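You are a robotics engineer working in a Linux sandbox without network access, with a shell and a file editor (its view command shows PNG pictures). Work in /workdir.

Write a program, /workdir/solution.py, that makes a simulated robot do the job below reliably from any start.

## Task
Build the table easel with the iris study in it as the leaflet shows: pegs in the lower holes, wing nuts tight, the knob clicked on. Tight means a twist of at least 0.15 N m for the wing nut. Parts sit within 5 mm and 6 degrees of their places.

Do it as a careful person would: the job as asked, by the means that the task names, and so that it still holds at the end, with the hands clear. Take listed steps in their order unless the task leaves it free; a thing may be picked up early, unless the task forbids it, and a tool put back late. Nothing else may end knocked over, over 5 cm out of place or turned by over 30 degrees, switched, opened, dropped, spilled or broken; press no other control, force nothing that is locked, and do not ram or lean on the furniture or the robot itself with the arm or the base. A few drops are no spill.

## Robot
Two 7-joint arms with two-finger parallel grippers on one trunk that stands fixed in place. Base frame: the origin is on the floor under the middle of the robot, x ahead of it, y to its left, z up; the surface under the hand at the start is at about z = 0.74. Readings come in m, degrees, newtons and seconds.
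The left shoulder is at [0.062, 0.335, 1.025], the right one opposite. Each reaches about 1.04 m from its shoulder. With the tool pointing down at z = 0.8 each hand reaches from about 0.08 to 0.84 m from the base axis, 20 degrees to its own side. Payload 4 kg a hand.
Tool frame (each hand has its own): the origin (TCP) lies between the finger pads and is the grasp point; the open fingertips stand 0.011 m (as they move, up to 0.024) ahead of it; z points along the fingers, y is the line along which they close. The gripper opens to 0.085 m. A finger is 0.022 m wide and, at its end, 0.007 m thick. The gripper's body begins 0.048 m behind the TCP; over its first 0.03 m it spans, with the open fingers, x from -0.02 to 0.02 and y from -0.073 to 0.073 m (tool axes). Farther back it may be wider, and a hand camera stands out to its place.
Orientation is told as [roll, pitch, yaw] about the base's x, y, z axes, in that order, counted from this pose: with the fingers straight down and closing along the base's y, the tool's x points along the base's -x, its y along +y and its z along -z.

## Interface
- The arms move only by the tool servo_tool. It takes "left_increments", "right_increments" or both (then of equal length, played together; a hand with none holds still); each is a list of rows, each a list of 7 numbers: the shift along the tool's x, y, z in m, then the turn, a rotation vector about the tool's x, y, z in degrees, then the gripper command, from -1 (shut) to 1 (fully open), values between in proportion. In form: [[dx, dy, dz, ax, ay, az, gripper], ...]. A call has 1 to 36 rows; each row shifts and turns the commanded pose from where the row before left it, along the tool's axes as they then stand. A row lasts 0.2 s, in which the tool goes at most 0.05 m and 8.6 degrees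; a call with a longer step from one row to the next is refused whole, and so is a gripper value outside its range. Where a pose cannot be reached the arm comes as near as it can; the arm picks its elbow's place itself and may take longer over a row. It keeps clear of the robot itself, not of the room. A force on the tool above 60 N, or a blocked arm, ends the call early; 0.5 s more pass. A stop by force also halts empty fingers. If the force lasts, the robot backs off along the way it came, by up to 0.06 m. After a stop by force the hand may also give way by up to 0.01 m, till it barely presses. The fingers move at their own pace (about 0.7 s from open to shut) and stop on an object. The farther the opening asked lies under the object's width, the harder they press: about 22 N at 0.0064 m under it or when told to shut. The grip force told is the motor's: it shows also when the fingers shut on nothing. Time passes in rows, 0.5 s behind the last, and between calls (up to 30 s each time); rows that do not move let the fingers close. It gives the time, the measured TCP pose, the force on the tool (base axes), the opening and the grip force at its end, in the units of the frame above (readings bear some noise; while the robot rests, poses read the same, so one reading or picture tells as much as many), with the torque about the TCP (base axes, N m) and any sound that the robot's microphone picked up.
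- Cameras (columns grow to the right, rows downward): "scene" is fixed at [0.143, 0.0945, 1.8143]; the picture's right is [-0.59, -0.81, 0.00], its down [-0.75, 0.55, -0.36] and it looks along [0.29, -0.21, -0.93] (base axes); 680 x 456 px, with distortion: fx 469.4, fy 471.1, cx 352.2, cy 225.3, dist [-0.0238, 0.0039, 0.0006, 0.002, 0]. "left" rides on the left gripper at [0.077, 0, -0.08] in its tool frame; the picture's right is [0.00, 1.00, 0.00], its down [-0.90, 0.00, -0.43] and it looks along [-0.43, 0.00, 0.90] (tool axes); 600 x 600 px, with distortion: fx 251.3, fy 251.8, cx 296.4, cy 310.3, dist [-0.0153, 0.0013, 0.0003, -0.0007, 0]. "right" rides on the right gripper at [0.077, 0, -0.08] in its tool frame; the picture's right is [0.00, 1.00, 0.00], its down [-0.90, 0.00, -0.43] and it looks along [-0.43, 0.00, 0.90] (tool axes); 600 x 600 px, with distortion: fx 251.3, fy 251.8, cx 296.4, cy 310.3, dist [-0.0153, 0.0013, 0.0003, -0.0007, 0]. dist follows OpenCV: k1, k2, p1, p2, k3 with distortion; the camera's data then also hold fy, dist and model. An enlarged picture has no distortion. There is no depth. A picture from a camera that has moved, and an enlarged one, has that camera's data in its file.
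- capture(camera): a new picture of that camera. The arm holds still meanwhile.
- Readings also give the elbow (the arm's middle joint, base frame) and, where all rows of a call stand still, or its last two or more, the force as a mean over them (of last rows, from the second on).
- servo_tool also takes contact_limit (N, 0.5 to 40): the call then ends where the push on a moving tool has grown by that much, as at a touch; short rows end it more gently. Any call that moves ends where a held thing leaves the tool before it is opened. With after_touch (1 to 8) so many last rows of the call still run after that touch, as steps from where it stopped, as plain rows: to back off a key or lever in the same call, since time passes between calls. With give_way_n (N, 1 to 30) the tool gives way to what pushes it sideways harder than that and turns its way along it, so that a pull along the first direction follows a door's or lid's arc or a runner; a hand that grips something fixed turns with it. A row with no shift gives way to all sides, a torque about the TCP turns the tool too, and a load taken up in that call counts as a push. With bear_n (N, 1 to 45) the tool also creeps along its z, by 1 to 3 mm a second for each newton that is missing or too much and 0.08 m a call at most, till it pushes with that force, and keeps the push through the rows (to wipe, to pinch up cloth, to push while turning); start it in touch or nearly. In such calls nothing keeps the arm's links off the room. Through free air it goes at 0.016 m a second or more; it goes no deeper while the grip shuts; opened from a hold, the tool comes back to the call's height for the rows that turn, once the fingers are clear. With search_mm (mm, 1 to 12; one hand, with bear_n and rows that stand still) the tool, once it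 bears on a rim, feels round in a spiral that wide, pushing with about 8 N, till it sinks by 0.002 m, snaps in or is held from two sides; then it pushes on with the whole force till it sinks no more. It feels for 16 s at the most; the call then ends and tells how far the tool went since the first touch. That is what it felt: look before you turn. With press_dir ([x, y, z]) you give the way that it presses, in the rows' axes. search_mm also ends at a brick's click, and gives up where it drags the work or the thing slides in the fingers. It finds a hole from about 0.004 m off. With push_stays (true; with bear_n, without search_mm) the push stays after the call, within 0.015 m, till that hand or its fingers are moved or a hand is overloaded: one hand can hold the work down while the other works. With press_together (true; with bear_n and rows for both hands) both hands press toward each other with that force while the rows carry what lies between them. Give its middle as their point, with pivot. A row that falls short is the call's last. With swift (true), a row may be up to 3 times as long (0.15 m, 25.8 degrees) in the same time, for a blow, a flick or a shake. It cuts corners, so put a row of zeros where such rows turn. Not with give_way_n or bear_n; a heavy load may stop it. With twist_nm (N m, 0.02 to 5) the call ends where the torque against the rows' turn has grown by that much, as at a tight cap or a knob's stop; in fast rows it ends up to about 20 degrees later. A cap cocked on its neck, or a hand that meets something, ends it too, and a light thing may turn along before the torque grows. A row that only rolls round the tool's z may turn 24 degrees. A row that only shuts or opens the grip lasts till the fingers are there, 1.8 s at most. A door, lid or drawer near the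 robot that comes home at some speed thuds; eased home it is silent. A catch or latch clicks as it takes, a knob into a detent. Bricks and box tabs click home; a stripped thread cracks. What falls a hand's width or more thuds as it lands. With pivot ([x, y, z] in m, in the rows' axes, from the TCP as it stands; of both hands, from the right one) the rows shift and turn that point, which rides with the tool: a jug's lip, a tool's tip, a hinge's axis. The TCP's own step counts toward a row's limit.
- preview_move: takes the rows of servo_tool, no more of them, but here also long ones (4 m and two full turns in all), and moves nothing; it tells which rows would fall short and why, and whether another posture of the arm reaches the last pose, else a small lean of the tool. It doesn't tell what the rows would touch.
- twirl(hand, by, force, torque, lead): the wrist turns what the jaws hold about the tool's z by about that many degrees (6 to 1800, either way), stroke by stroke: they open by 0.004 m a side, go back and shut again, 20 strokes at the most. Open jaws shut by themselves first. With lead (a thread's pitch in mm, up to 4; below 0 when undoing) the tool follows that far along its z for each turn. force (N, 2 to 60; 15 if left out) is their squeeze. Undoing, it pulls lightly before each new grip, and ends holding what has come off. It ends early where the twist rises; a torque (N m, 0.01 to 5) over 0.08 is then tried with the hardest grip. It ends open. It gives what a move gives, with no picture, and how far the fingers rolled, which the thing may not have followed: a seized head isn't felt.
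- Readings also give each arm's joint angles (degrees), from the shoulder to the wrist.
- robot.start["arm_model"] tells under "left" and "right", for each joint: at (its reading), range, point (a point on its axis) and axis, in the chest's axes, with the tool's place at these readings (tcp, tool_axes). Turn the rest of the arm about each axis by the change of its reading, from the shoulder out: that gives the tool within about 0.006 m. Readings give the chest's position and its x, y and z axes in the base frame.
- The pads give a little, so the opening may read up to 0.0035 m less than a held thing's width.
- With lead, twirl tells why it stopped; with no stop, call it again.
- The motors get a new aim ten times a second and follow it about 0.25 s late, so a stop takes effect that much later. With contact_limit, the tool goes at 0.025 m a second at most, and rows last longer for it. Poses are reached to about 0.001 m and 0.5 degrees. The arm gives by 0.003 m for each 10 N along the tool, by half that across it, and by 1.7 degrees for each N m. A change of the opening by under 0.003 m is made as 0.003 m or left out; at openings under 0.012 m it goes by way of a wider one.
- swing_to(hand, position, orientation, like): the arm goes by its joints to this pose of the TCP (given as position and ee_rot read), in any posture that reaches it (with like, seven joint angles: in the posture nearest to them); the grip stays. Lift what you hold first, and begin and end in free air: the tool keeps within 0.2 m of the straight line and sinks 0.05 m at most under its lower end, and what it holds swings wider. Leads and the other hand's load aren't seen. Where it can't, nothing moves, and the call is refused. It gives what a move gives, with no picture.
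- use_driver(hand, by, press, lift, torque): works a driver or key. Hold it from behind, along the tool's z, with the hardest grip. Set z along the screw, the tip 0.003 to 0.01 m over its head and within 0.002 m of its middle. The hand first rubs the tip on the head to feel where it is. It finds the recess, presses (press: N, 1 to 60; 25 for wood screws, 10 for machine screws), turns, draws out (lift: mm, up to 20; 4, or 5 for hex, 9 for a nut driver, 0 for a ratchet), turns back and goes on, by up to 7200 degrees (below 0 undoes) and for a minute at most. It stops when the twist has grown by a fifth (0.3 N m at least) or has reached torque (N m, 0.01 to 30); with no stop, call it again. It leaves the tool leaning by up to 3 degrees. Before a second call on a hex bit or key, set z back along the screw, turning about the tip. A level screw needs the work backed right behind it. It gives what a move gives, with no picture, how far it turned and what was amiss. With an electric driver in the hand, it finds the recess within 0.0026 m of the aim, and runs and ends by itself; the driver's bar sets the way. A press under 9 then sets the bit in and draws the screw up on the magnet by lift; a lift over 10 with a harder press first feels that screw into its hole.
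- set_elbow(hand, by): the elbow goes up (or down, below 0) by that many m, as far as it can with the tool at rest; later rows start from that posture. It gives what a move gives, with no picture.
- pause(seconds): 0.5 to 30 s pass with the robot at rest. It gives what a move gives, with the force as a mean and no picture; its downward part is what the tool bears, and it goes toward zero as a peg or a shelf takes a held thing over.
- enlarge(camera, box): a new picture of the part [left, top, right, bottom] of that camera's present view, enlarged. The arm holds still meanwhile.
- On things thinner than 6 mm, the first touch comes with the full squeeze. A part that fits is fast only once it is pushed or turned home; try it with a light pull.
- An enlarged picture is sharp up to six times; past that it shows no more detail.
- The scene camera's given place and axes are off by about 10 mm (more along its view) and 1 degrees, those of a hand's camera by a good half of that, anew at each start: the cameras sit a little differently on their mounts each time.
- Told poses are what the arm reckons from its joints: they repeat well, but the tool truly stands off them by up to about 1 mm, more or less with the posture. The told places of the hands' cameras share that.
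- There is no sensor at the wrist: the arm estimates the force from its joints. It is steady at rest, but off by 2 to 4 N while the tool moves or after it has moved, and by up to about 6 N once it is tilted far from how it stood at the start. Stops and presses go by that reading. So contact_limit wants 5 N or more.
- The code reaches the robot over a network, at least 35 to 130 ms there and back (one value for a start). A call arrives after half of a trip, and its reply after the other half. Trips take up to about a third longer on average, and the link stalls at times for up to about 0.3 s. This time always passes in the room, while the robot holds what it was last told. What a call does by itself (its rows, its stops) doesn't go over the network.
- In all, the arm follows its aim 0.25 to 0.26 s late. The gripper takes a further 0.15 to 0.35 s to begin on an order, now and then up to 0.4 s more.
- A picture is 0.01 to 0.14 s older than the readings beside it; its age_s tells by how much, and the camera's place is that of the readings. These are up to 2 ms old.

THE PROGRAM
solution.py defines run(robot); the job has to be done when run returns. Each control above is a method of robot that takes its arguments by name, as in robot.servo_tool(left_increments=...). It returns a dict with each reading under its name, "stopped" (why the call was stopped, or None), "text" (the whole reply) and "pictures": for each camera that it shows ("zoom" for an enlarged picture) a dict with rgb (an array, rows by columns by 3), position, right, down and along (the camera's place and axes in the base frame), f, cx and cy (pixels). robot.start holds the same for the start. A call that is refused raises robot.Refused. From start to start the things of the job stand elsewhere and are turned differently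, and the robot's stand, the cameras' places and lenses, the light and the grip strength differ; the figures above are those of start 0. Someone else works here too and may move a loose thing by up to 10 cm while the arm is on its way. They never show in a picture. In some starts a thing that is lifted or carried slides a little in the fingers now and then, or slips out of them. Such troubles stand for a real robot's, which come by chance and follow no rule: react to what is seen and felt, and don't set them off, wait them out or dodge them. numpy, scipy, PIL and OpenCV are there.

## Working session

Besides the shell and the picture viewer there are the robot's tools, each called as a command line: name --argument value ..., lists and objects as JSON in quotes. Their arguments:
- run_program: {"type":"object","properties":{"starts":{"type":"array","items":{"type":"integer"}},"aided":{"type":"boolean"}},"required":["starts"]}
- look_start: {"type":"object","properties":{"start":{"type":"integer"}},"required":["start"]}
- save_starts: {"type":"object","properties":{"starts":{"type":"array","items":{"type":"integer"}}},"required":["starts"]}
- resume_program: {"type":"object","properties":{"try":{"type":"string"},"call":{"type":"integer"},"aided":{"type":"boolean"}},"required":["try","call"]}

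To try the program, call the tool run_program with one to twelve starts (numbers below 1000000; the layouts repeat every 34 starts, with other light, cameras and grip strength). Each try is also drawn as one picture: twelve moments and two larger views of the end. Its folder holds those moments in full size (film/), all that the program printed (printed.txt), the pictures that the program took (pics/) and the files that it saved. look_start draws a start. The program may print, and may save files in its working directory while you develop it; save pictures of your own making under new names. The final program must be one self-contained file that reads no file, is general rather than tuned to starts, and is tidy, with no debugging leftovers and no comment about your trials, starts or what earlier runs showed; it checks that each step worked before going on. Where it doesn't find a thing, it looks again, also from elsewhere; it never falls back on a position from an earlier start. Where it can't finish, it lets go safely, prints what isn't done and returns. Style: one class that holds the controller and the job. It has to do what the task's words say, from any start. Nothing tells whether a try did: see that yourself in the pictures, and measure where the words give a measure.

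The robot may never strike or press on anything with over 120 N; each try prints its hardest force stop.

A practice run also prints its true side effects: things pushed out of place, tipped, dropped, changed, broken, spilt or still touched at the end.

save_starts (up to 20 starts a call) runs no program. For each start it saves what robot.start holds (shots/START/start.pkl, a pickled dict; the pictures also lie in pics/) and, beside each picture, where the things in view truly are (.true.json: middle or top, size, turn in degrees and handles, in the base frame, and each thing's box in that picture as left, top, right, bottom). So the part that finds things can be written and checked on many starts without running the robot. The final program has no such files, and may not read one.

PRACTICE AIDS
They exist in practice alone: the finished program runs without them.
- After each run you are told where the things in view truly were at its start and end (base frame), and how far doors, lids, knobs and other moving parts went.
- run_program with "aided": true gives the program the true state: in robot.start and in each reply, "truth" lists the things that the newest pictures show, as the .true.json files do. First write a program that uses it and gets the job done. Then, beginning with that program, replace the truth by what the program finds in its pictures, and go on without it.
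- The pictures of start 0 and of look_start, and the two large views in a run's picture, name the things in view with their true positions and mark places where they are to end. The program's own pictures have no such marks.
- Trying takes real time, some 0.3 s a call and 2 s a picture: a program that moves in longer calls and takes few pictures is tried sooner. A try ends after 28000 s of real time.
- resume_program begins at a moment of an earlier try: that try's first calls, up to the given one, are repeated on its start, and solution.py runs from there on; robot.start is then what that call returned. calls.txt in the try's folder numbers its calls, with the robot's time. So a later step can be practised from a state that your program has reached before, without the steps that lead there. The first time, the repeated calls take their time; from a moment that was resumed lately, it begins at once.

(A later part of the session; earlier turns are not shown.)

```bash
cd /workdir; cat src/d_parts.py src/p_look.py; cat /tmp/t76.py; cat /tmp/t68.py
```

```text
# ---------------------------------------------------------------- the parts

def pair(make):
    """What make gives for the left and for the right side, in one list."""
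    return [thing for side in (-1, 1) for thing in make(side)]


def bores(radius, height):
    return pair(lambda s: ring((70 * s, 0, 0), 2, radius, -1, True) + ring((70 * s, 0, height), 2, radius, 1, True))


def slot(floor=-1):
    return block(25, 11, (floor, 60))


def kind(form, tone, rests, grips, turns=1, heavy=False):
    """A kind of part.

    rests names the axes that may point up as it lies loose, the usual one first. grips lists the
    closing axis and the block between the pads, with 'round' where they touch it along a line only.
    Turned about its z by a turns-th of a circle, it is the same.
    """
    ups = {'z': np.eye(4), '-z': turn('x', 180), 'y': turn('x', 90), '-y': turn('x', -90),
           'x': turn('y', -90), '-x': turn('y', 90)}
    lying = []
    for name in rests.split():
        outline = apply(ups[name], corners(form.bounds))
        lying.append(shift(*-outline.mean(0)[:2], -outline[:, 2].min()) @ ups[name])
    return Record(form=form, tone=tone, rests=lying, layings=[(rest, np.eye(4)) for rest in lying], grips=grips,
                  heavy=heavy, grasps=None,
                  small=np.ptp(form.bounds, axis=1).max() < 0.04,
                  alike=np.array([turn('z', 360 * i / turns) for i in range(turns)]))


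WING = [(6.5, 1.65), (11.9, 4.1), (16.8, 12.9), (15.9, 17.8), (11.3, 17.8), (6.2, 10.1)]
KINDS = {
    'sole': kind(shape([block(210, 50, (0, 28))],
                       [slot(8)] + pair(lambda s: [block((70 * s - 15.5, 70 * s + 15.5), 60, (12, 40))])),
                 'dark', 'z -z y', [('y', block(100, 50, (0, 28))), ('z', block(100, 50, (0, 28)))], 2, heavy=True),
    'foot': kind(shape([block(30, (-85, 75), (0, 20)), block(30, 72, (0, 52))],
                       [block(40, 51, (-1, 12)), block(19, 19, (-1, 60))], [(0, -66, 20, 32.5, 4)],
                       ring((0, -66, 33.5), 2, 3.3, 1) + ring((0, -66, 20), 2, 4, 1, convex=False), fillet=0.6),
                 'light', 'z x -x -z', [('x', block(30, 72, (12, 52))), ('y', block(30, 72, (20, 52)))]),
    'upright': kind(shape([block(18, 18, (0, 178))], [], [(0, 0, 178, 201, 3)],
                          pair(lambda s: ring((0, 9 * s, 58), 1, 4.4, s, True) + ring((0, 9 * s, 86), 1, 4.4, s, True))
                          + ring((0, 0, 201), 2, 2, 1), fillet=0.3),
                    'light', '-y x', [('x', block(18, 18, (0, 178))), ('y', block(18, 18, (0, 178)))], 2),
    'peg': kind(shape(rods=[(0, 0, 0, 19, 7), (0, 0, -16, 0, 4)], extra=[block(4, 4, (-17, 20))],
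                      lines=ring((0, 0, 0), 2, 7, -1) + ring((0, 0, 20), 2, 6, 1) + ring((0, 0, -17), 2, 3, -1)),
                'dark', 'y -z', [('x', block(14, 14, (0, 19)), 'round')], 12),
    'trough': kind(shape([block(176, 34, (0, 16))], [block(116, 24, (5, 30))], lines=bores(4.6, 16), fillet=0.3),
                   'light', 'z -z y', [('y', block(176, 34, (0, 16))), ('z', block(176, 34, (0, 16)))], 2),
    'ledge': kind(shape([block(190, (-40, 18), (0, 16))], [slot(), block(108, (-28, -14.4), (5, 30))]
                        + pair(lambda s: [block((70 * s - 9.5, 70 * s + 9.5), 19, 60)]), fillet=0.3),
                  'light', 'z -z y -y', [('y', block(190, (-40, 18), (0, 16))), ('z', block(190, (-40, 18), (0, 16)))]),
    'rail': kind(shape([block(176, 28.5, (0, 12))], [slot()], lines=bores(3.87, 12), fillet=0.3),
                 'light', 'z y', [('y', block(176, 28.5, (0, 12))), ('z', block(176, 28.5, (0, 12)))], 2),
    'nut': kind(shape(rods=[(0, 0, 0, 9.15, 6.5)],
                      extra=pair(lambda s: [block(sorted((6.5 * s, 12.8 * s)), 2.5, (3, 12)),
                                            block(sorted((10.2 * s, 16.9 * s)), 2.5, (9, 17.8))]),
                      lines=ring((0, 0, 0), 2, 6.5, -1) + ring((0, 0, 9.15), 2, 6.5, 1)
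                      + pair(lambda s: plate([(s * x, z) for x, z in WING][::s], 2.5))),
                'brass', 'y z', [], 2),
    'mast': kind(shape([block(24, 10, (0, 248))], [], [(0, 0, 248, 257, 3)], ring((0, 0, 257), 2, 2.5, 1), fillet=0.7),
                 'light', 'x y', [('y', block(24, 10, (0, 248))), ('x', block(24, 10, (0, 248)))], 2),
    'study': kind(shape([block(100, 12, (0, 147))], fillet=0.3),
                  'paper', 'z -y y x -x', [('y', block(100, 12, (121, 147)))]),
    'clamp': kind(shape([block(52, (-35, 12), (0, 18))], [block(25.5, 11.5, 60), block(60, (-28.6, -13.5), (-1, 5))],
                        fillet=0.7),
                  'light', 'z -z y -y x -x', [('x', block(52, (-35, 12), (0, 18))), ('y', block(52, (-35, 12), (0, 18))),
                                              ('z', block(52, (-35, 12), (0, 18)))]),
    'knob': kind(shape(rods=[(0, 0, 0, 13, 11)], extra=[block(8, 8, (0, 16))],
                       lines=ring((0, 0, 0), 2, 11, -1), contours=ring((0, 0, 13), 2, 11, 1)),
                 'dark', 'z -z y', [('x', block(22, 22, (0, 13)), 'round')], 12),
}
FINGER_ROOM = 0.007
WEAK = 3.5

# Let go on its side, a wing nut may tip onto its wings. From a lean it rights itself on its base.
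NUT_PITCH = 31
KINDS['nut'].rests.append(KINDS['nut'].rests[0] @ about((0, -0.0065, 0.00915), turn('x', NUT_PITCH)))
KINDS['nut'].layings = [(KINDS['nut'].rests[1], about((0, -0.0065 * side, 0), turn('x', 32 * side)))
                        for side in (0, 1, -1)] + KINDS['nut'].layings[:1]

# A round part that stands on its wrong end is let go at a lean, so that it falls on its side.
KINDS['peg'].layings.append((KINDS['peg'].rests[0], about((0, -0.007, 0.019), turn('x', 30))))
KINDS['knob'].layings.append((KINDS['knob'].rests[2], about((0, -0.011, 0.013), turn('x', 18))))


def block_pinches(sort):
    """Yields the pinches of a part's grips: the pose of the fingertips' middle, the width and the cost."""
    for name, box, *touch in sort.grips:
        closing = 'xyz'.index(name)
        short, long = sorted({0, 1, 2} - {closing}, key=lambda a: box[a, 1] - box[a, 0])
        if touch:
            short, long = 1 - closing, 2
        size = box[:, 1] - box[:, 0]
        spots = np.tile(box.mean(1), (int(size[long] / 0.002) + 1, 1 if touch else int(size[short] / 0.002) + 1, 1))
        spots[..., long] += np.linspace(-0.48, 0.48, spots.shape[0])[:, None] * size[long]
        spots[..., short] += 0 if touch else np.linspace(-0.45, 0.45, spots.shape[1]) * size[short]
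        spots = spots.reshape(-1, 3)
        full = min(len(spots), 11 if touch else 110)
        pace, brim = np.clip(size[long] / 8, 0.0015, 0.012), 0.003 if touch else 1e-9
        for angle in np.radians(np.arange(0, 360, 15)):
            z = np.cos(angle) * np.eye(3)[long] + np.sin(angle) * np.eye(3)[short]
            rotation = np.stack([np.cross(np.eye(3)[closing], z), np.eye(3)[closing], z], 1)
            depths = [np.sign(z[short]) * (size[short] / 2 - spare - 0.011 * abs(z[long]))
                      for spare in (0.0022, 0.006, 0.013, 0.022)] if abs(z[short]) > 0.01 else [0.0]
            for depth, along in itertools.product(depths, np.arange(-size[long] / 2 - 0.006, size[long] / 2 + 0.01, pace)):
                tip = box.mean(1) + depth * np.eye(3)[short] + along * np.eye(3)[long]
                seen = (spots - tip) @ rotation
                held = np.clip(np.min([0.011 - np.abs(seen[:, 0]), -seen[:, 2], seen[:, 2] + 0.034], 0) / brim, 0, 1)
                if held.sum() >= (3.5 if touch else 0.45 * min(full, 60)):
                    lever = np.linalg.norm(np.delete(held @ spots / held.sum() - sort.form.middle, closing))
                    yield (frame(rotation, tip), size[closing],
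                           2 * (1 - min(held.sum() / full, 1)) + (lever / (0.012 if sort.heavy else 0.09)) ** 2)


def corner_pinches(mouth, gap):
    """Yields the leaning pinches that dip a corner of the pads into a gap, with its mouth's y along the closing."""
    for lean in np.radians([30, 45, 60, -30, -45, -60]):
        depth = min((gap - 0.0032) * abs(np.sin(2 * lean)) / 2, 0.0058)
        yield (mouth @ shift(-depth / np.tan(2 * lean), 0, -depth) @ turn('y', -np.degrees(lean))
               @ shift(0.011 * np.sign(lean)) @ frame(FINGERS_DOWN))


def wall_pinches(x, y, z, gap, width):
    """Yields the pinches, lengthwise, from a gap in a part's top; they serve where a plain one is out of reach."""
    for side in (-1, 1):
        for pinch in corner_pinches(shift(side * x * MM, y * MM, z * MM) @ turn('z', 90), gap * MM):
            yield pinch, width * MM, WEAK


def nut_pinches():
    """Yields the pinches of a wing nut: its boss from above or by its faces, and its wing tips."""
    yield frame(FINGERS_DOWN, (0, 0, 0.0027)), 0.013, 0.0
    for side in (0, 180):
        tips = turn('z', side) @ frame([[0, 1, 0], [0, 0, -1], [-1, 0, 0]], (0, 0, 0.0135))
        for (pitch, depth), lean in itertools.product(((0, 0.0056), (NUT_PITCH, 0.0024)), range(-45, 46, 15)):
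            margin = depth / (np.cos(np.radians(lean)) + abs(np.sin(np.radians(lean))))
            yield (tips @ turn('y', lean - pitch) @ shift(np.sign(lean) * (0.011 - margin), 0, margin), 0.034,
                   1.2 + (lean / 35) ** 2 if pitch else abs(lean) / 15)
        for pinch in corner_pinches(turn('z', side) @ shift(0, 0.00125, 0.0046) @ turn('x', -90), 0.0118):
            yield pinch, 0.0092, WEAK


def grasps_of(sort):
    """All the ways to pinch a kind of part: tool poses in its frame, widths, the hand's boxes and costs."""
    if sort.grasps is not None:
        return sort.grasps
    special = {'nut': nut_pinches(), 'ledge': wall_pinches(74.5, -21.2, 16, 13.6, 41),
               'sole': wall_pinches(33.5, 0, 28, 11, 42)}
    pinches = [*block_pinches(sort), *(pinch for name in special if KINDS[name] is sort for pinch in special[name])]
    found = [(pinch @ shift(0, 0, -fingertip(width)) @ turn('z', flip), width, cost)
             for pinch, width, cost in pinches for flip in (0, 180)]
    tools, widths, costs = map(np.array, zip(*found))
    boxes = np.array([hand_boxes(w, FINGER_ROOM) for w in np.unique(widths)])[np.unique(widths, return_inverse=True)[1]]
    fine = (costs < 4) & (clearance(placed(boxes, tools), placed(sort.form.body, np.eye(4))[0], 0.001) > -0.0003)
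    fine = np.nonzero(fine)[0][np.argsort(costs[fine], kind='stable')]
    copies = sort.alike[:max(len(sort.alike) // 2, 1)]
    index = np.repeat(fine, len(copies))
    sort.grasps = Record(tool=(copies @ tools[fine, None]).reshape(-1, 4, 4), width=widths[index],
                         boxes=boxes[index], cost=costs[index])
    return sort.grasps


def step(name, seat, mates, leads, sights=(), stands=np.eye(4), slack=5.0):
    """A step of the leaflet, in the sole's frame and in mm.

    mates are the earlier steps whose parts take this one, each with the point where it enters. leads
    are the offsets that the part passes, counted back from its seat; sights its points that have to be seen.
    Within the slack of its seat, nothing is left that the part could catch on.
    """
    return Record(name=name, seat=shift(*np.array(seat) * MM) @ stands, leads=np.array(leads) * MM, slack=slack * MM,
                  mates=[(number, np.array(point) * MM) for number, point in mates], sights=np.array(sights) * MM,
                  mouth=np.mean([point for _, point in mates] or [seat], 0) * MM)


SIDES = ((0, -70), (1, 70))
LEAFLET = (
    [step('sole', (0, 0, 0), [], [(0, 0, 70)])]
    + [step('foot', (x, 0, 0), [(0, (x, 0, 28))], [(0, 0, 22), (0, 0, 50)]) for _, x in SIDES]
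    + [step('upright', (x, 0, 12), [(1 + i, (x, 0, 52))], [(0, 0, 46), (0, 0, 66)], [(0, 0, 0), (0, 0, -20)])
       for i, x in SIDES]
    + [step('peg', (x, -9, 70), [(3 + i, (x, -9, 70))], [(0, -23, 0), (0, -45, 0)], [(0, 0, -25)], turn('x', 90), 2.5)
       for i, x in SIDES]
    + [step('trough', (0, -66, 20), [(1 + i, (x, -66, 33)) for i, x in SIDES], [(0, 0, 19), (0, -15, 45)]),
       step('ledge', (0, 0, 77), [(3 + i, (x, 0, 190)) for i, x in SIDES], [(0, 0, 142), (0, 0, 162)]),
       step('rail', (0, 0, 190), [(3 + i, (x, 0, 213)) for i, x in SIDES], [(0, 0, 29), (0, 0, 49)])]
    + [step('nut', (x, 0, 207.8), [(3 + i, (x, 0, 213))], [(0, 0, 12), (0, 0, 35)], slack=2.6) for i, x in SIDES]
    + [step('mast', (0, 0, 8), [(9, (0, 0, 202))], [(0, 0, 200), (0, 0, 220)], [(0, 0, 0), (0, 0, -20)]),
       step('study', (0, -21.2, 82), [(8, (x, -21.2, 93)) for x in (-50, 50)], [(0, 0, 17), (0, -40, 35)]),
       step('clamp', (0, 0, 224), [(12, (0, 0, 256))], [(0, 0, 47), (0, 0, 67)], slack=2.6),
       step('knob', (0, 0, 256), [(12, (0, 0, 265))], [(0, 0, 15), (0, 0, 35)])])
LEDGE, RAIL, STUDY = 8, 9, 13
PEGS = slice(5, 7)
PEG_CHECKS = (11, 12, 16)

# How far a part may be off its seat: along x, y and z in mm, and about them in degrees.
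PLAY = {'sole': (1.5, 1.5, 0.8, 0.15, 0.15, 0.6), 'foot': (0.35, 0.35, 0.05, 0, 0, 0.5),
        'upright': (0.5, 0.5, 0.1, 0.4, 0.4, 1.5), 'peg': (1, 1, 1, 0, 0, 0), 'trough': (0.7, 0.7, 0.2, 0, 0, 0.4),
        'ledge': (1, 1, 0.5, 0.7, 0.4, 0.5), 'rail': (1.5, 1.5, 0.2, 0.3, 0.2, 0.6), 'nut': (1, 1, 0.5, 0, 0, 5),
        'mast': (0.5, 0.5, 0.1, 0.3, 0.3, 2), 'study': (3, 0.6, 0.5, 1, 0.3, 0.6), 'clamp': (1.5, 1.5, 1, 2, 1, 1.5),
        'knob': (1.5, 1.5, 1, 0, 0, 0)}

    # ------------------------------------------------------------ measuring in pictures

    def picture(self, hand, points=None, margin=12):
        """A new view from a hand's camera (from the scene camera for no hand), enlarged round the points."""
        lens = hand.lens if hand else self.scene
        mount = hand.mount if hand else self.scene_mount
        lens.pose = (self.tool(hand) @ hand.camera if hand else lens.told) @ mount
        size = lens.size
        if points is not None:
            uv = np.clip(project(lens, points), 0, size - 1)
            share = float(np.clip(((np.ptp(uv, axis=0) + 2 * margin) / size).max(), 1 / 5, 1))
        if points is None or share > 0.9:
            view = make_view(self.call('capture', camera=lens.camera)['pictures'][lens.camera], lens.camera)
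        else:
            low = np.clip((uv.min(0) + uv.max(0) - share * size) / 2, 0, size * (1 - share))
            box = np.concatenate([low, low + share * size]).astype(int).tolist()
            view = make_view(self.call('enlarge', camera=lens.camera, box=box)['pictures']['zoom'], lens.camera)
        view.hand, view.pose = hand, view.told @ mount
        if hand:
            hand.pictures += 1
            hand.camera = between(hand.camera, inverse(self.tool(hand)) @ view.told, 1 / hand.pictures)
            view.tool = view.told @ inverse(hand.camera)
        view.blockers = [(CHEST[None], np.eye(4), 0.0)]
        for each in self.hands:
            boxes = hand_boxes(float(self.reading(each, 'opening')))
            view.blockers += ([(boxes[:9], self.tool(each), 0.0)] if each is hand
                              else as_blockers(self.arm_boxes(each), -0.008))
        return view

    def adjust(self, views, groups, reach, cover=None, without=None):
        """Fits groups of parts to the views; each group is (parts, pivot, spreads in mm and degrees).

        The result tells the new poses, and for each part how many samples were in sight and matched.
        reach is how far off, in metres, the parts may appear at first. Where the easel is among the
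        parts, it also tells how the other views lie to the first.
        """
        parts = list({id(part): part for members, _, _ in groups for part in members}.values())
        astray = len(views) - 1 if self.done and any(part is self.parts[0] for part in parts) else 0
        spreads = np.array([spread for _, _, spread in groups] + [CAMERA_PLAY] * astray) * ([MM] * 3 + [np.pi / 180] * 3)
        free, starts = spreads > 0, [view.pose for view in views]
        pivots = [(pivot, inverse(pivot)) for _, pivot, _ in groups]
        poses, eyes = {}, list(starts)

        def arrange(numbers):
            sixes = np.zeros(spreads.shape)
            sixes[free] = numbers
            poses.update({id(part): part.pose for part in parts})
            for (members, _, _), (pivot, back), six in list(zip(groups, pivots, sixes))[::-1]:
                motion = pivot @ nudge(six) @ back
                poses.update({id(part): motion @ poses[id(part)] for part in members})
            eyes[1:1 + astray] = [start @ nudge(six) for start, six in zip(starts[1:], sixes[len(groups):])]
            return [(part, view, eye, part.sort.form, poses[id(part)]) for view, eye in zip(views, eyes) for part in parts]

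        def others(part, _):
            return [(each.sort.form.solids, poses.get(id(each), each.pose), -0.0004) for each in self.parts
                    if each is not part and each is not without and each.pose is not None
                    and np.linalg.norm(each.pose[:3, 3] - part.pose[:3, 3]) < 0.35]

        near = np.median([np.linalg.norm(self.centre(part) - starts[0][:3, 3]) for part in parts])
        widest = float(np.clip(reach * views[0].f / near, 3, 30))
        prior, count = np.diag(spreads[free] ** 2), free[:len(groups)].sum()
        prior[:count, :count] += 0 if cover is None else cover
        result = fit(arrange, prior, [r for r in (widest, widest / 2, widest / 4) if r > 3] + [3, 2], others)
        sights = arrange(result.numbers)
        for view, start in zip(views, starts):
            view.pose = start
        result.poses, result.eyes = {key: rigid(pose) for key, pose in poses.items()}, list(zip(views, eyes))
        result.score, result.cover = result.count * (result.share - 0.4), result.cover[:count, :count]
        result.seen = {id(part): (0, 0.0) for part in parts}
        for (part, *_), (count, share) in zip(sights, result.support):
            before = result.seen[id(part)]
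            result.seen[id(part)] = (before[0] + count, (before[0] * before[1] + count * share) / max(before[0] + count, 1))
        return result

    def accept(self, result):
        """Takes over the poses that a fit has found."""
        for part in self.parts:
            part.pose = result.poses.get(id(part), part.pose)
        for view, eye in result.eyes:
            view.pose = eye
        if self.done:
            self.site = self.parts[0].pose

    def refit(self, views, parts, pivot, spread, starts, reach):
        """Fits a rigid group of parts from where it is thought to be and from other starts, and keeps what fits best."""
        homes, best = [part.pose for part in parts], None
        for start in [np.eye(4), *starts]:
            for part, home in zip(parts, homes):
                part.pose = pivot @ start @ inverse(pivot) @ home
            result = self.adjust(views, [(parts, pivot @ start, spread)], reach)
            if best is None or result.score > best.score + 3 + 0.1 * abs(best.score):
                best = result
        self.accept(best)
        return best

    def find_easel(self, view, point):
        """Fits the easel to a view; it may have been shoved a little, or turned about a point."""
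        for far in (1, 2, 3):
            starts = [start for side in (-far, far)
                      for start in (shift(x=0.005 * side), shift(y=0.005 * side), turn('z', 3.3 * side))]
            result = self.refit([view], self.built(), frame(self.site[:3, :3], point), (3, 3, 1, 0, 0, 2), starts, 0.005)
            if result.count <= 40 or result.share > 0.65:
                return
        if result.share < 0.4:
            raise Trouble('the easel is not where it was')
exec(open('/workdir/dev/load.py').read())
b=EaselBuilder(FakeRobot(0)); load_state(b,'/workdir/runs/050_start76/state636.pkl')
m=b.plan(); h=m.hand; self=b
print(m.pick, m.cost, h.name)
h.opening=min(h.opening,m.width+FINGER_ROOM)
fixed = np.concatenate([self.obstacles(h.load), self.arm_boxes(self.other(h))])
start=b.joints(h); joints=m.pick
for room in (0.02,0.008):
    for n,vias in enumerate(self.detours(h,start,joints)):
        if self.is_free(h,[start,*vias,joints],fixed,room):
            print(room,n,[v.round() for v in vias]); break
e=np.array([30,63,0,31,14,82,108.])
print(self.is_free(h,[start,e],fixed,0.008))
path=np.linspace(start,e,25); tools=forward(h.arm,path)[0]
movers=placed(hand_boxes(h.opening),tools)
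print(clearance(movers,fixed,0.03).round(3))
print(clearance(link_boxes(h.arm,path)[:,1:],fixed,0.03).round(3))
print(clearance(link_boxes(h.arm,path)[:,1:],self.arm_boxes(self.other(h)),0.03).round(3))
for k,v in self.fixtures.items(): print(k,clearance(link_boxes(h.arm,path)[:,1:],v,0.03).round(3)[:5], clearance(movers,v,0.03).round(3)[:5])
exec(open('/workdir/dev/load.py').read())
b=EaselBuilder(FakeRobot(0)); load_state(b,f'/workdir/runs/048_start68/state540.pkl')
for p in b.parts: p.rolled=False
b.ghosts=[]
p=[p for p in b.parts if p.name=='nut'][1]
print(apply(inverse(b.site),np.array([0.392,-0.001,0.746])))
for k,rest in enumerate(p.sort.rests):
  for yaw in (0,70,140):
    pose=turn('z',yaw)@rest
    c=apply(pose,p.sort.form.middle)
    p.pose=shift(0.392-c[0],-0.001-c[1],b.height)@pose
    t=time.time(); m=b.shoving(p); print(k,yaw,p.pose[2,:3],round(time.time()-t,1), b.pick_cost(p.sort,p.pose,b.obstacles(p)))
    if m: print('   ',m.cost,m.hand.name,[tdesc(w) for w in m.way],lowest(placed(hand_boxes(0),m.way[1]))-.74,(m.goal-p.pose)[:3,3])
```

```bash
cd /workdir; cat dev/sub.py; cat dev/log.py; cat dev/load.py
```

```text
def sub(f,a,b,n=1):
    f='/workdir/'+f; s=open(f).read(); assert s.count(a)>=1,(f,a[:80]); s=s.replace(a,b) if n==0 else s.replace(a,b,n); open(f,'w').write(s)
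def method(f,name,new):
    """replaces a def (method or function) by new text"""
    import re
    f='/workdir/'+f; s=open(f).read()
    m=re.search(r'^( *)(@staticmethod\n *)?def '+name+r'\(',s,re.M); assert m,name
    ind=len(m.group(1)); rest=s[m.end():]
    e=re.search(r'\n\n+(?= {0,%d}\S)'%ind,rest); end=m.end()+(e.start()+1 if e else len(rest))
    s=s[:m.start()]+new.strip('\n')+'\n'+s[end:]; open(f,'w').write(s)

import traceback,sys
np.set_printoptions(suppress=True,linewidth=220)
_fit=fit
LAST=[None]; T0=time.time()
def fit(arrange,spread,reaches,others,start=None):
    r=_fit(arrange,spread,reaches,others,start); r.sights=[(v,cam,f,T,others(k,v)) for k,v,cam,f,T in arrange(r.numbers)]; LAST[0]=r; return r
_Base=EaselBuilder
WALL=4500
STOP_AT=99
class Quit(BaseException): pass
class EaselBuilder(_Base):
    calls=0; truth=(); resumed=False; quit=False
    def __init__(s,robot):
        if 'arm_model' in robot.start and len(robot.start.get('pictures',{}))==3 and robot.start['time']<.1: super().__init__(robot)
        else:
            load_state(s,open('/workdir/dev/resume.txt').read().strip()); s.robot=robot; s.resumed=True
            if 'left_position' in robot.start: s.reply=robot.start
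    def survey(s):
        if s.resumed: s.resumed=False; return
        try: s.tb(super().survey)
        finally:
            s.log('survey done; missing',[p.name for p in s.missing()],'mounts',*[np.r_[h.mount[:3,3]*1e3,np.degrees(rotation_vector(h.mount[:3,:3]))] for h in s.hands])
    def log(s,*a):
        print(f"[{s.reply['time']:.0f} #{s.calls}]",*[np.round(x,2) if isinstance(x,(np.ndarray,float)) else x for x in a])
    def call(s,control,**a):
        if time.time()-T0>WALL and not s.quit:
            s.quit=True; s.log('WALL LIMIT'); raise Quit()
        s.calls+=1; r=super().call(control,**a)
        if 'truth' in r: s.truth=r['truth']; s.watch()
        extra=[l for l in r['text'].split('\n') if not l.startswith(('left_','right_','chest','time','left joints','right joints'))]
        if control not in('enlarge','capture') and (r['stopped'] or 'heard' in r['text'] or 'short' in r['text']):
            h=s.hands['right_increments' in a or a.get('hand')=='right']
            s.log('    call',control,[f.name for f in traceback.extract_stack()[-6:-1] if f.name not in('call','follow','go')][-3:],'F',s.reading(h,'force'),str(r['stopped'])[:70],re.findall('heard:[^\n]*',r['text']),[l[:200] for l in extra if 'short' in l])
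        return r
    def watch(s):
        if s.site is None or s.done<6: return
        s.pegs=getattr(s,'pegs',{})
        for k in s.truth:
            if k['name'] in('ledge peg','picture ledge'):
                c=apply(inverse(s.site),k['centre'])*1e3; key=k['name'],k['name']=='ledge peg' and c[0]>0
                v=np.r_[c,(k['yaw']-heading(s.site[:3,0])+90)%180-90,k['tilt']]
                if 55<c[2]<90 and abs(c[1])<30 and (key not in s.pegs or abs(v[2]-s.pegs[key][2])>.9 or abs(v[3:]-s.pegs[key][3:]).max()>2.5):
                    s.pegs[key]=v; s.log('    TRUE',k['name'],v.round(1))
    def draw(s,r,tag):
        views={id(v):v for v,*_ in r.sights}
        for i,v in enumerate(views.values()):
            old=v.pose; v.pose=next(c for vv,c,*_ in r.sights if vv is v)
            cv2.imwrite(f'f{s.calls:04d}_{tag}{i or ""}.jpg',draw_fit(v,[(f,T,o) for vv,_,f,T,o in r.sights if vv is v],label=f'{tag} t={s.reply["time"]:.0f} n={r.count} {r.share:.2f}'),[cv2.IMWRITE_JPEG_QUALITY,88]); v.pose=old
    def terr(s,p):
        c=s.centre(p); T=[(np.array(k['centre'])-c) for k in s.truth if TRUE_NAMES.get(k['name'])==p.name]
        return min(T,key=np.linalg.norm)*1e3 if T else ''
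    def advance(s):
        dump_state(s,f'state{s.calls}.pkl'); t=time.process_time()
        if s.done>=STOP_AT: raise Quit()
        try: super().advance()
        except Trouble: raise
        except Exception: s.bug()
    def choose_site(s):
        t=time.process_time(); super().choose_site(); s.log('site',s.site[:2,3],heading(s.site[:3,0]),'done',s.done,'cpu',time.process_time()-t)
    def plan(s):
        t=time.process_time(); m=super().plan()
        if m.tool is None: s.log('PLAN shove',m.part.name,m.hand.name,float(m.cost),tdesc(m.way[1]),tdesc(m.way[2])); return m
        s.log('PLAN',s.done,m.part.name,m.hand.name,'seat' if m.step else 'stage',float(m.cost),'w',round(m.width*1e3),tdesc(m.part.pose@m.tool),'|',tdesc(m.goal@m.tool),'cpu',time.process_time()-t); return m
    def rated(s,name,pose,views,sag=0.,without=None):
        g=super().rated(name,pose,views,sag,without); who=sys._getframe(1).f_code.co_name
        if sys._getframe(3).f_code.co_name=='look_over' or sys._getframe(2).f_code.co_name=='look_over' and who!='verify':
            g.fit=LAST[0]; g.was=pose; s.gs.append(g)
        elif who=='verify':
            s.vs.append(f"{name} {g.mark:.2f}" if g.sighted else f"({name} {g.share:.2f})")
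        return g
    def likeliest(s,p,views,sag=0.):
        s.gs=[]; g=super().likeliest(p,views,sag)
        if s.gs: s.log('  look',p.name,'mark',g.mark,g.sighted,'share',float(g.share),'scores',[round(x.score) for x in s.gs],'up',g.pose[2,:3],'moved',(g.pose-g.was)[:2,3]*1e3,apart(g.pose,g.was)[1],'true',s.terr(g)); s.draw(g.fit,'look_'+p.name)
        return g
    def verify(s,view,parts,least):
        s.vs=[]; super().verify(view,parts,least)
        if parts: s.log('  verify',view.camera,', '.join(s.vs))
    def detect(s,view,views,least,any_way=False,sag=0.):
        before=s.missing(); t=time.process_time(); super().detect(view,views,least,any_way,sag)
        new=[p for p in before if p.pose is not None]
        if before and (new or any_way): s.log('  detect',view.camera,least,[(p.name,np.round(s.centre(p),3).tolist()) for p in new],'cpu',time.process_time()-t)
    def lose(s,p):
        if sys._getframe(1).f_code.co_name!='survey': s.log('  LOSE',p.name,sys._getframe(1).f_code.co_name)
        super().lose(p)
    def calibrate(s,views,rough):
        r=super().calibrate(views,rough); s.log('calibrate',LAST[0].count,float(LAST[0].share),float(r)); return r
    def check_hold(s,h,*a):
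        old=h.hold; v=super().check_hold(h,*a); d=old@inverse(h.hold); d=h.hold@inverse(old)
        s.log('  hold',bool(v),s.rr.count,float(s.rr.share),'slid',(apply(h.hold,h.load.sort.form.middle)-apply(old,h.load.sort.form.middle))*1e3,np.degrees(rotation_vector(d[:3,:3])),'true',s.terr(h.load)); s.draw(s.rr,'hold_'+h.load.name); return v
    def refit(s,views,parts,*a):
        s.rr=super().refit(views,parts,*a)
        if sys._getframe(1).f_code.co_name not in('fit_hold','see_from_above'): s.log('  easel',s.rr.count,float(s.rr.share),s.rr.numbers*1e3); s.draw(s.rr,'easel')
        return s.rr
    def measure(s,m,*a):
        r=super().measure(m,*a); off=inverse(s.target(m.step)@m.step.seat@m.turn)@m.part.pose; R=(m.step.seat@m.turn)[:3,:3]
        s.log('  meas',sys._getframe(1).f_code.co_name,'off',R@off[:3,3]*1e3,R@np.degrees(rotation_vector(off[:3,:3])),'part',np.array(r.seen[id(m.part)]),'mates',*[np.array(r.seen[id(s.parts[n])]) for n,_ in m.step.mates],'F',s.reading(m.hand,'force')); s.draw(r,'meas_'+m.part.name); return r
    def peek(s,m):
        s.log('  insight',np.linalg.eigvalsh(s.insight(m,m.hand.aim)).ravel()); super().peek(m)
    def post_watch(s,m):
        w=super().post_watch(m); s.log('  WATCH',w and tdesc(w.aim)); return w
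    def lined_up(s,m,mouth,height):
        if height<0: s.log('  sink',apply(inverse(s.site),mouth)*1e3,'end',apply(inverse(s.site),m.part.pose[:3,3])*1e3)
        return super().lined_up(m,mouth,height)
    def fit_hold(s,h,view):
        who=sys._getframe(1).f_code.co_name; old=h.hold; ok=super().fit_hold(h,view)
        if who=='measure' and (len(view)==1 or apart(old,h.hold)[1]>.4):
            d=h.hold@inverse(old); s.log('  REHOLD',ok,s.rr.count,float(s.rr.share),(apply(h.hold,h.load.sort.form.middle)-apply(old,h.load.sort.form.middle))*1e3,np.degrees(rotation_vector(d[:3,:3]))); len(view)>1 or s.draw(s.rr,'rehold_'+h.load.name)
        return ok
    def slanted(s,m,end,offset,heights):
        if heights is not LEDGE_SLANTS[end]: s.log('  slant',end,s.across(m.step)[0]@offset*1e3,heights,'holes now',*[s.site[:3,:3].T@o*1e3-(0,0,113) for o in s.off_entries(m)],'tops',*[apply(inverse(s.site)@s.parts[n].pose,(0,0,.178))[:2]*1e3 for n in(3,4)])
        return super().slanted(m,end,offset,heights)
    def push(s,h,pose):
        left=super().push(h,pose)
        if left>.0015: s.log('  push',sys._getframe(1).f_code.co_name,'left',left*1e3,'F',s.reading(h,'force'))
        return left
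    def is_seated(s,views):
        ok=super().is_seated(views); p=s.built()[-1]; st=LEAFLET[s.done-1]; d=inverse(s.site@st.seat)@p.pose
        s.log('  seated',ok,p.name,np.array(LAST[0].seen[id(p)]),st.seat[:3,:3]@d[:3,3]*1e3,np.degrees(rotation_vector(d[:3,:3])),'true',s.terr(p)); s.draw(LAST[0],'seated_'+p.name); return ok
    def see_from_above(s,h,p):
        try: z=super().see_from_above(h,p); s.log('  above',p.name,np.array(s.rr.seen[id(p)]),z*1e3,s.rr.numbers[:4]*1e3,'true',s.terr(p)); return z
        finally: s.draw(s.rr,'above_'+p.name)
    def twist(s,h,rows,**o):
        st=super().twist(h,rows,**o)
        s.log('    twist',round(st[0]),'q7',float(s.joints(h)[6]),'sq',float(s.reading(h,'gripper_force')),'open',float(s.reading(h,'opening'))*1e3,'T',s.reading(h,'wrist_torque')); return st
    def follow(s,h,poses,**o):
        st=super().follow(h,poses,**o); d,a=apart(s.tool(h),poses[-1])
        if not st and (d>.003 or a>2): s.log('    OFF',[f.name for f in traceback.extract_stack()[-5:-1]],d*1e3,a,'F',s.reading(h,'force'),s.joints(h),s.reply['text'].split('\n')[0][:200])
        return st
    def swing(s,h,pose,joints,splits=3):
        a=s.joints(h); n=s.calls
        try: super().swing(h,pose,joints,splits)
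        finally:
            if s.calls==n+1: s.log('    swing',splits,h.name,np.round(a),'->',np.round(joints),'off',np.round(s.joints(h)-joints),'load' if h.load else '')
    def tb(s,f,*a):
        try: return f(*a)
        except Trouble: raise
        except Exception: s.bug()
    def review(s): s.log('REVIEW'); s.tb(super().review)
    def back_off(s): s.tb(super().back_off)
    def finish(s):
        dump_state(s,f'state{s.calls}.pkl'); super().finish(); s.log('END cpu',time.process_time(),'wall',time.time()-T0,'MB',__import__('resource').getrusage(0).ru_maxrss//1024)
    def build(s):
        try: super().build()
        except Quit: pass
    def peg_pusher(s,peg,dip,ar):
        t=time.process_time(); st=super().peg_pusher(peg,dip,ar)
        if s.done<6: return st
        s.log('PUSHER',dip,None if st is None else (st.hand.name,st.opening,round(float(st.cost),1),tdesc(s.site@st.way[2])),'cpu',time.process_time()-t); s.pegs={}; return st
    def push_home(s,peg):
        a=s.site
        try: super().push_home(peg)
        finally: s.log('  pushed; easel moved',apply(inverse(a)@s.site,LEAFLET[s.number(peg)].seat[:3,3])*1e3-LEAFLET[s.number(peg)].seat[:3,3]*1e3,apart(a,s.site)[1]); s.pegs={}; s.watch()
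    def drive(s,m,offset):
        sides,out=s.across(m.step); s.log('  drive',m.part.name,'offset',sides@offset*1e3,'is',sides@s.off_seat(m)*1e3,'aim-tool',sides@(m.hand.aim-s.tool(m.hand))[:3,3]*1e3,'true',s.truth_off(m))
        c=super().drive(m,offset)
        if c is not None: s.log('  caught',sides@c*1e3,float(out@c*1e3))
        return c
    def truth_off(s,m):
        """true lateral offset of the held part from its mate, if both are listed"""
        def near(p):
            T=[np.array(k['centre']) for k in s.truth if TRUE_NAMES.get(k['name'])==p.name]
            return (min(T,key=lambda c:np.linalg.norm(c-s.centre(p)))-s.centre(p)) if T else None
        a,b=near(m.part),near(s.parts[m.step.mates[0][0]])
        return '' if a is None or b is None else s.across(m.step)[0]@(a-b)*1e3
    bugs=0
    def bug(s):
        traceback.print_exc(file=sys.stdout); s.bugs+=1
        if s.bugs>=2 and not s.quit: s.quit=True; raise Quit()
        raise
import sys,pickle,time,glob,json
sys.path.insert(0,'/workdir/dev')
_src=''.join(open(f).read() for f in sorted(glob.glob('/workdir/src/[a-z]_*.py')))
open('/tmp/all.py','w').write(_src)
exec(compile(_src,'/tmp/all.py','exec'))
exec(open('/workdir/dev/aid.py').read())
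np.set_printoptions(precision=4,suppress=True,linewidth=160)
```

```bash
cd /workdir; cat src/r_survey.py; grep -n "def park" -A32 src/q_calib.py; grep -n "def bring" -A12 src/*.py
```

```text
    # ------------------------------------------------------------ surveying the room

    def resting_place(self, hand):
        """A pose and posture beside the trunk in which the arm hides little of the table from the scene camera."""
        side, choices = np.sign(hand.arm.shoulder[1]), []
        watched = apply(inverse(self.scene.pose), plane_grid(self.middle, 0.45, 0.03))
        for angle in (15, 40, 65, 90):
            place = hand.arm.shoulder + apply(turn('z', side * angle), (0.33, 0, 0.09))
            poses = np.array([pose_from_reading(place, (0, 0, side * (angle + yaw))) for yaw in (-30, 10, 50, 90)])
            joints = postures(hand.arm, poses)
            cost = strain(hand.arm, joints) + np.abs(np.nan_to_num(joints) - self.joints(hand)).max(2) / 300
            for i, k in zip(*np.unravel_index(np.argsort(cost, None)[:4], cost.shape)):
                if np.isfinite(cost[i, k]):
                    mask = silhouette(self.scene, as_blockers(self.arm_boxes(hand, joints[i, k]), 0.0))
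                    hides = np.nanmean(look_up(self.scene, mask, watched))
                    choices.append(Record(pose=poses[i], joints=joints[i, k],
                                          cost=cost[i, k] + 12 * hides + abs(angle - 30) / 150))
        return min(choices, key=lambda choice: choice.cost)

    def park(self, hand):
        if apart(self.tool(hand), hand.rest.pose)[0] > 0.02:
            self.travel(hand, hand.rest.pose, hand.rest.joints)

    def bring(self, hand, pose, joints):
        """Takes a hand to a pose over the table, with the other one out of the way."""
        self.park(self.other(hand))
        self.travel(hand, pose, joints)

    def read_room(self, view):
        """Finds the table's edges and the leaflet in a view; tells whether they showed well."""
        corner, lengths = table_corner(view, self.middle, np.arange(-60, 91))
        spots = plane_grid(self.middle, 0.7, 0.01).reshape(-1, 3)
        local = apply(inverse(corner), spots)
        yaws = heading(corner[:3, 0]) - 90 + np.arange(-36, 37, 2.0)
        paper = tone_map(view, 'paper')
        board, score = best_places(view, (paper - np.nanpercentile(paper, 30)) / 0.25, board_outline(),
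                                   spots[(local[:, 0] > 0.25) & (local[:, 1] < -0.1)], yaws, 1)[0]
        depth = apply(inverse(corner), board[:3, 3])[0] + 0.19
        self.table = Record(pose=corner, depth=depth)
        self.fixtures['leaflet'] = np.concatenate([placed(block(440, (-8, 30), (-10, 310))[None], board @ BOARD_LEAN)[0],
                                                   placed(block(440, (60, 260), (0, 100))[None], board)[0]])
        self.fixtures['wall'] = placed(block((0, 500), 3000, (-700, 1500))[None], corner @ shift(depth))[0]
        return min(lengths[0] / 0.25, lengths[1] / 0.1, score / 0.5) > 0.88 ** (self.spent[0] - 1)

    def stuff(self, view, tone, without=None):
        """The map of a view that shows where there is such stuff, with the things that are known blanked out."""
        if tone not in view.maps:
            view.maps[tone] = foreground(view, tone, as_blockers(self.fixtures['leaflet'], -0.005), self.height)
        covered = silhouette(view, as_blockers(self.fixtures.get('rack', ()), -0.002))
        for part in self.parts:
            if part is not without and part.pose is not None:
                if view.maps.get(id(part), [None])[0] is not part.pose:
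                    view.maps[id(part)] = part.pose, silhouette(view, [(part.sort.form.solids, part.pose, -0.001)])
                covered |= view.maps[id(part)][1]
        return np.where(covered, np.nan, view.maps[tone])

    def cues(self, view, sort, pose, without=None):
        """What a part in this pose can be told by in a view: each is a map of the view and the probes to try on it."""
        cues = [(self.stuff(view, sort.tone, without), outline_of(sort, pose))]
        return cues + [(violet(view), blossom_outline(pose))] if sort is KINDS['study'] else cues

    def guesses(self, view, name, any_way):
        """Yields the poses in which the outline of a kind of part shows on the table in a view."""
        sort, points = KINDS[name], plane_grid(self.middle, 0.75, 0.003)
        for rest in sort.rests if any_way else sort.rests[:1]:
            rest = moved(rest, RACK_FLOOR * UP) if name == 'study' and rest[2, 2] > 0.9 else rest
            for pattern, (stuff, outline) in enumerate(self.cues(view, sort, rest)):
                tops = apply(inverse(view.pose), points + outline.points[:, :2, 2].max() * UP)
                spots = points[ndimage.binary_dilation(look_up(view, stuff, tops) > 0.4, iterations=4)]
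                spots = spots[self.within(spots) > 0]
                pace = np.clip(np.degrees(0.007 / np.ptp(outline.points[..., :2], axis=(0, 1)).max()), 2, 15)
                yaws = np.arange(0, 360 if sort.small or pattern else 180, pace)
                for place, score in best_places(view, stuff, outline, spots, yaws, 6) if len(spots) else ():
                    if score > 0.35:
                        yield place @ rest
                        yield flipped(sort, place @ rest)

    def rated(self, name, pose, views, sag=0.0, without=None):
        """A part fitted to the views from this pose on, with a mark up to 1 for how well it shows in the best two."""
        sort = KINDS[name]
        guess = Record(name=name, sort=sort, pose=pose)
        spread = (3, 3, sag, 0, 0, min(0.4 / np.ptp(sort.form.bounds, axis=1).max(), 12))
        rolls, propped = bool(name == 'nut' and abs(pose[2, 2]) < 0.2), is_propped(sort, pose)
        groups = [([guess], shift(*self.centre(guess)), spread)] + [([guess], pose, (0, 0, 0, 0, 0, 15))] * rolls
        if propped:
            groups = [([guess], pose @ shift(*sort.form.middle), (3, 3, 3, *0.2 / levers(sort.form)))]
        result = self.adjust(views, groups, 0.005, without=without)
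        guess.pose, marks = result.poses[id(guess)], []
        for view, (count, share) in zip(views, result.support):
            cues = [stands_out(view, *cue) for cue in self.cues(view, sort, guess.pose, without)]
            contrast, sight = max(cues, key=np.prod)
            if count > 8 and sight > 0.45:
                marks.append(0.6 * share + 0.4 * contrast - 0.3 * max(0.8 - sight, 0))
        guess.mark, guess.sighted = float(np.mean(sorted(marks)[-2:] or [0])), bool(marks)
        guess.share, guess.score = result.share, result.score
        guess.rolled = rolls and abs(guess.pose[2, 0]) > 0.15
        guess.pose = unrolled(guess.pose, pose) if rolls else guess.pose
        sight = self.centre(guess) - views[0].pose[:3, 3]
        guess.pose = moved(guess.pose, sight * (pose[2, 3] - guess.pose[2, 3]) / sight[2] * (not propped))
        return guess

    def likeliest(self, part, views, sag=0.0):
        """Of the ways in which a part may lie within its outline, the one that the views bear out best."""
        first = self.rated(part.name, part.pose, views, sag, part)
        for offset in np.array([(1, 0, 0), (0, 1, 0), (-1, 0, 0), (0, -1, 0)]) * 0.004 if first.share < 0.8 else ():
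            other = self.rated(part.name, moved(part.pose, offset), views, sag, part)
            first = other if other.score > first.score + 2 + 0.1 * abs(first.score) else first
        guesses = [first] + [self.rated(part.name, pose, views, sag, part) for pose in lookalikes(part.sort, first.pose)[1:]]
        for guess in guesses:
            if part.name == 'study':
                guess.score = 10 * sum(painted(view, guess.pose) for view in views)
            elif part.name == 'upright':
                guess.score += 20 * sum(bored(view, guess.pose) for view in views)
            elif guess.pose[2, :3] @ part.sort.rests[0][2, :3] < -0.9:
                guess.score -= 0.2 * abs(guess.score)
            guess.expected = guess is first
        return max(guesses, key=lambda guess: guess.score + guess.expected * (3 + 0.1 * abs(guess.score)))

    def detect(self, view, views, least, any_way=False, sag=0.0):
        """Looks in a view for the parts that are missing, the large ones first, and takes those that the views bear out."""
        for small in (False, True):
            names = {part.name for part in self.missing() if part.sort.small == small}
            found = [self.rated(name, pose, [view], sag) for name in sorted(names) for pose in self.guesses(view, name, any_way)]
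            found = [self.rated(guess.name, guess.pose, views, sag) for guess in found if guess.mark > least - 0.12]
            for guess, (name, place) in itertools.product(found, self.mirages):
                guess.mark -= 0.1 * (guess.name == name and np.linalg.norm(self.centre(guess) - place) < 0.008)
            for guess in sorted(found, key=lambda guess: -guess.mark):
                part = next((part for part in self.missing() if part.name == guess.name), None)
                hull = placed(guess.sort.form.hull, guess.pose)
                met = [each for each in self.parts
                       if each.pose is not None and clearance(hull, hull_at(each.sort, each.pose))[0] < -0.003]
                if (part and guess.mark > least and clearance(hull, self.fixtures['leaflet'])[0] > -0.003
                        and all(any_way and each.sort.small > small and self.number(each) >= self.done for each in met)):
                    for each in met:
                        self.lose(each)
                    part.pose, part.last, part.rolled = guess.pose, None, guess.rolled
                    part.pose = self.likeliest(part, views, sag).pose
                    if part.name == 'study' and part.pose[2, 2] > 0.9:
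                        self.fixtures['rack'] = placed(RACK[None], part.pose)[0]

    def find_room(self):
        """Looks till the table's edges and the leaflet show well, and returns the view that shows them."""
        for hand in (None, None, *self.hands):
            spot = hand and self.viewpoint([hand], self.middle, 0.5, (20, 40), self.obstacles(), slant_cost)
            if spot:
                self.bring(hand, spot.pose, spot.joints)
            view = self.picture(hand)
            if self.read_room(view):
                return view
        raise Trouble('the table and the leaflet cannot be made out')

    def sight_in(self, overview, tiles, views):
        """Finds the parts and how the cameras sit on their mounts, each from the other, till the views agree."""
        for view in views:
            if sum(not part.sort.small for part in self.loose()) < 4:
                self.detect(view, [view], 0.7, sag=8)
        for _ in range(3):
            if sum(not part.sort.small for part in self.loose()) < 3:
                break
            self.calibrate(views + tiles, True)
            for part in self.loose():
                self.lose(part)
            self.fixtures.pop('rack', None)
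            overview.pose = overview.told @ (overview.hand.mount if overview.hand else self.scene_mount)
            self.read_room(overview)
            for least, view in itertools.product((0.75, 0.65), tiles + views):
                self.detect(view, views + tiles, least)
            if self.calibrate(views + tiles, False) > 0.82 * 0.97 ** (self.spent[0] - 1):
                return
        self.scene_mount = np.eye(4)
        for hand in self.hands:
            hand.mount = np.eye(4)
        for part in self.loose():
            self.lose(part)
        raise Trouble('the views of the parts do not agree')

    def survey(self):
        """Finds the table, the leaflet and the parts, and how the cameras sit on their mounts."""
        self.fixtures['unseen'] = placed(block((250, 1500), 3000, (0, 940))[None], np.eye(4))[0]
        for hand in self.hands:
            hand.rest = self.resting_place(hand)
        for hand in self.hands:
            self.park(hand)
        overview = self.find_room()
        self.fixtures['unseen'] = placed(block((250, 1500), 3000, (0, 880))[None], np.eye(4))[0]
        tiles = [self.picture(None, apply(self.table.pose @ shift(0.22, y), corners(block(480, 420, (0, 50)))))
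                 for y in (-0.17, -0.42, -0.67)]
        views = []
        for hand in self.hands:
            out = (self.middle - hand.arm.shoulder) * (1, 1, 0)
            point = self.middle - unit(out) * max(np.linalg.norm(out) - 0.58, 0)
            views += self.look_around([hand], point, 0.33, ((0, 20), (0, 20), (40,)))
        self.sight_in(overview, tiles, views)
        self.search()
        del self.fixtures['unseen']

    def outlooks(self, near):
        """Yields views from one place after another, first of the table round a point and then of all the rest."""
        for hand in self.hands:
            if apart(self.tool(hand), hand.rest.pose)[0] > 0.02:
                yield self.picture(hand)
        for hand in self.hands:
            self.park(hand)
        yield self.picture(None, near + corners(block(400, 400, (0, 50))))
        yield from self.look_around(self.hands, near, 0.3, ((0, 20), (20, 40)))
        points = apply(self.table.pose, [(x, y, 0) for x in (0.12, 0.36) for y in np.arange(-0.12, -1.0, -0.22)])
        points = sorted(points, key=lambda point: np.linalg.norm(point - near))
        for hand in self.hands:
            self.park(hand)
        for point in points:
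            yield self.picture(None, point + corners(block(340, 340, (0, 50))))
        for point in points:
            yield from self.look_around(self.hands, point, 0.3)

    def climb(self, part, pose, views, tries=0):
        """A missing part's best fit to the views from this pose on, and from so many poses round it."""
        form = part.sort.form
        best = self.rated(part.name, self.likeliest(Record(name=part.name, sort=part.sort, pose=pose), views).pose, views)
        for start in range(tries):
            if best.share < 0.85:
                jolt = about(form.middle, nudge(self.random.normal(0, 0.004, 6) / (1, 1, 1, *levers(form))))
                guess = self.rated(part.name, (pose if start % 3 else best.pose) @ jolt, views)
                best = max(best, guess, key=lambda guess: guess.score)
        return best

    def find_propped(self, part, views):
        """Finds a large part that may lie on others or lean against them: near its pose, or by stuff that is unexplained."""
        sort, poses, part.pose = part.sort, [part.pose], None
        stuffs = [np.where(self.within(on_plane(view, np.indices(view.size).T, self.height)) > 0.004,
                           self.stuff(view, sort.tone), np.nan) for view in views]
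        poses += [covering(sort.form, views, stuffs, self.height, self.random) for _ in range(3)]
        guesses = [self.climb(part, pose, views, tries) for pose, tries in zip(poses, (120, 20, 20, 20)) if pose is not None]
        if guesses:
            pose = max(guesses, key=lambda guess: guess.score).pose
            propped, flat = (self.climb(part, each, views) for each in (pose, laid_flat(sort, pose, self.height)))
            best = flat if flat.share > propped.share - 0.05 else propped
            if best.score > 20 and best.share > (0.62 if best.mark > 0.62 else 0.75):
                part.pose, part.last = best.pose, None

    def search(self):
        """Looks for the missing parts, in whatever way they may lie."""
        near = next((part.last for part in self.missing() if part.last is not None), self.middle)
        views = []
        for view in self.outlooks(np.array([*near[:2], self.height])) if self.missing() else ():
            views = [view, *views[:3]]
            fallen = [part for part in self.missing() if not part.sort.small and 'unseen' not in self.fixtures]
            self.detect(view, views, 0.72 if len(views) < 4 else 0.66, any_way=True)
            for part in fallen:
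                if (view.hand and len(views) == 4 if part.pose is None
                        else part.name != 'study' and self.rated(part.name, part.pose, views, without=part).share < 0.8):
                    self.find_propped(part, views)
            if not self.missing():
                break
        for part in self.missing():
            part.last, self.mirages = None, []
        self.ghosts = []

    def verify(self, view, parts, least):
        """Makes sure that a view shows the loose parts that it should, and measures those seen from close by."""
        for part in parts:
            guess = self.rated(part.name, part.pose, [view], without=part)
            if guess.sighted and guess.mark < least:
                self.lose(part)
            elif view.hand and (guess.mark > 0.65 or not guess.sighted and guess.share > 0.7):
                part.pose = guess.pose
        gone = next((part for part in parts if part.pose is None), None)
        if gone:
            raise Trouble(f'the {gone.name} is not where it was')

    def look_over(self, hand, part):
        """Measures a lying part and its neighbours from close by; tells whether it lies the way it was thought to."""
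        view = self.picture(hand, apply(part.pose, corners(part.sort.form.bounds + (-0.025, 0.025))))
        near = [each for each in self.loose() if each is not part and each.name != 'study'
                and clearance(hull_at(each.sort, each.pose)[None], hull_at(part.sort, part.pose))[0] < 0.04]
        guess = self.likeliest(part, [view])
        if (guess.mark if guess.sighted else guess.share) < 0.5:
            self.disbelieve(part)
            raise Trouble(f'the {part.name} is not where it was')
        expected, part.pose, part.rolled = guess.expected and guess.rolled <= part.rolled, guess.pose, guess.rolled
        self.verify(view, near, 0.35)
        return expected

    def glance(self):
        """Makes sure with the scene camera that nobody has moved a loose part."""
        parts = self.loose()
        points = np.concatenate([apply(part.pose, corners(part.sort.form.bounds)) for part in parts])
        self.verify(self.picture(None, points), parts, 0.3)
src/r_survey.py:25:    def bring(self, hand, pose, joints):
src/r_survey.py-26-        """Takes a hand to a pose over the table, with the other one out of the way."""
src/r_survey.py-27-        self.park(self.other(hand))
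src/r_survey.py-28-        self.travel(hand, pose, joints)
src/r_survey.py-29-
src/r_survey.py-30-    def read_room(self, view):
src/r_survey.py-31-        """Finds the table's edges and the leaflet in a view; tells whether they showed well."""
src/r_survey.py-32-        corner, lengths = table_corner(view, self.middle, np.arange(-60, 91))
src/r_survey.py-33-        spots = plane_grid(self.middle, 0.7, 0.01).reshape(-1, 3)
src/r_survey.py-34-        local = apply(inverse(corner), spots)
src/r_survey.py-35-        yaws = heading(corner[:3, 0]) - 90 + np.arange(-36, 37, 2.0)
src/r_survey.py-36-        paper = tone_map(view, 'paper')
src/r_survey.py-37-        board, score = best_places(view, (paper - np.nanpercentile(paper, 30)) / 0.25, board_outline(),
```

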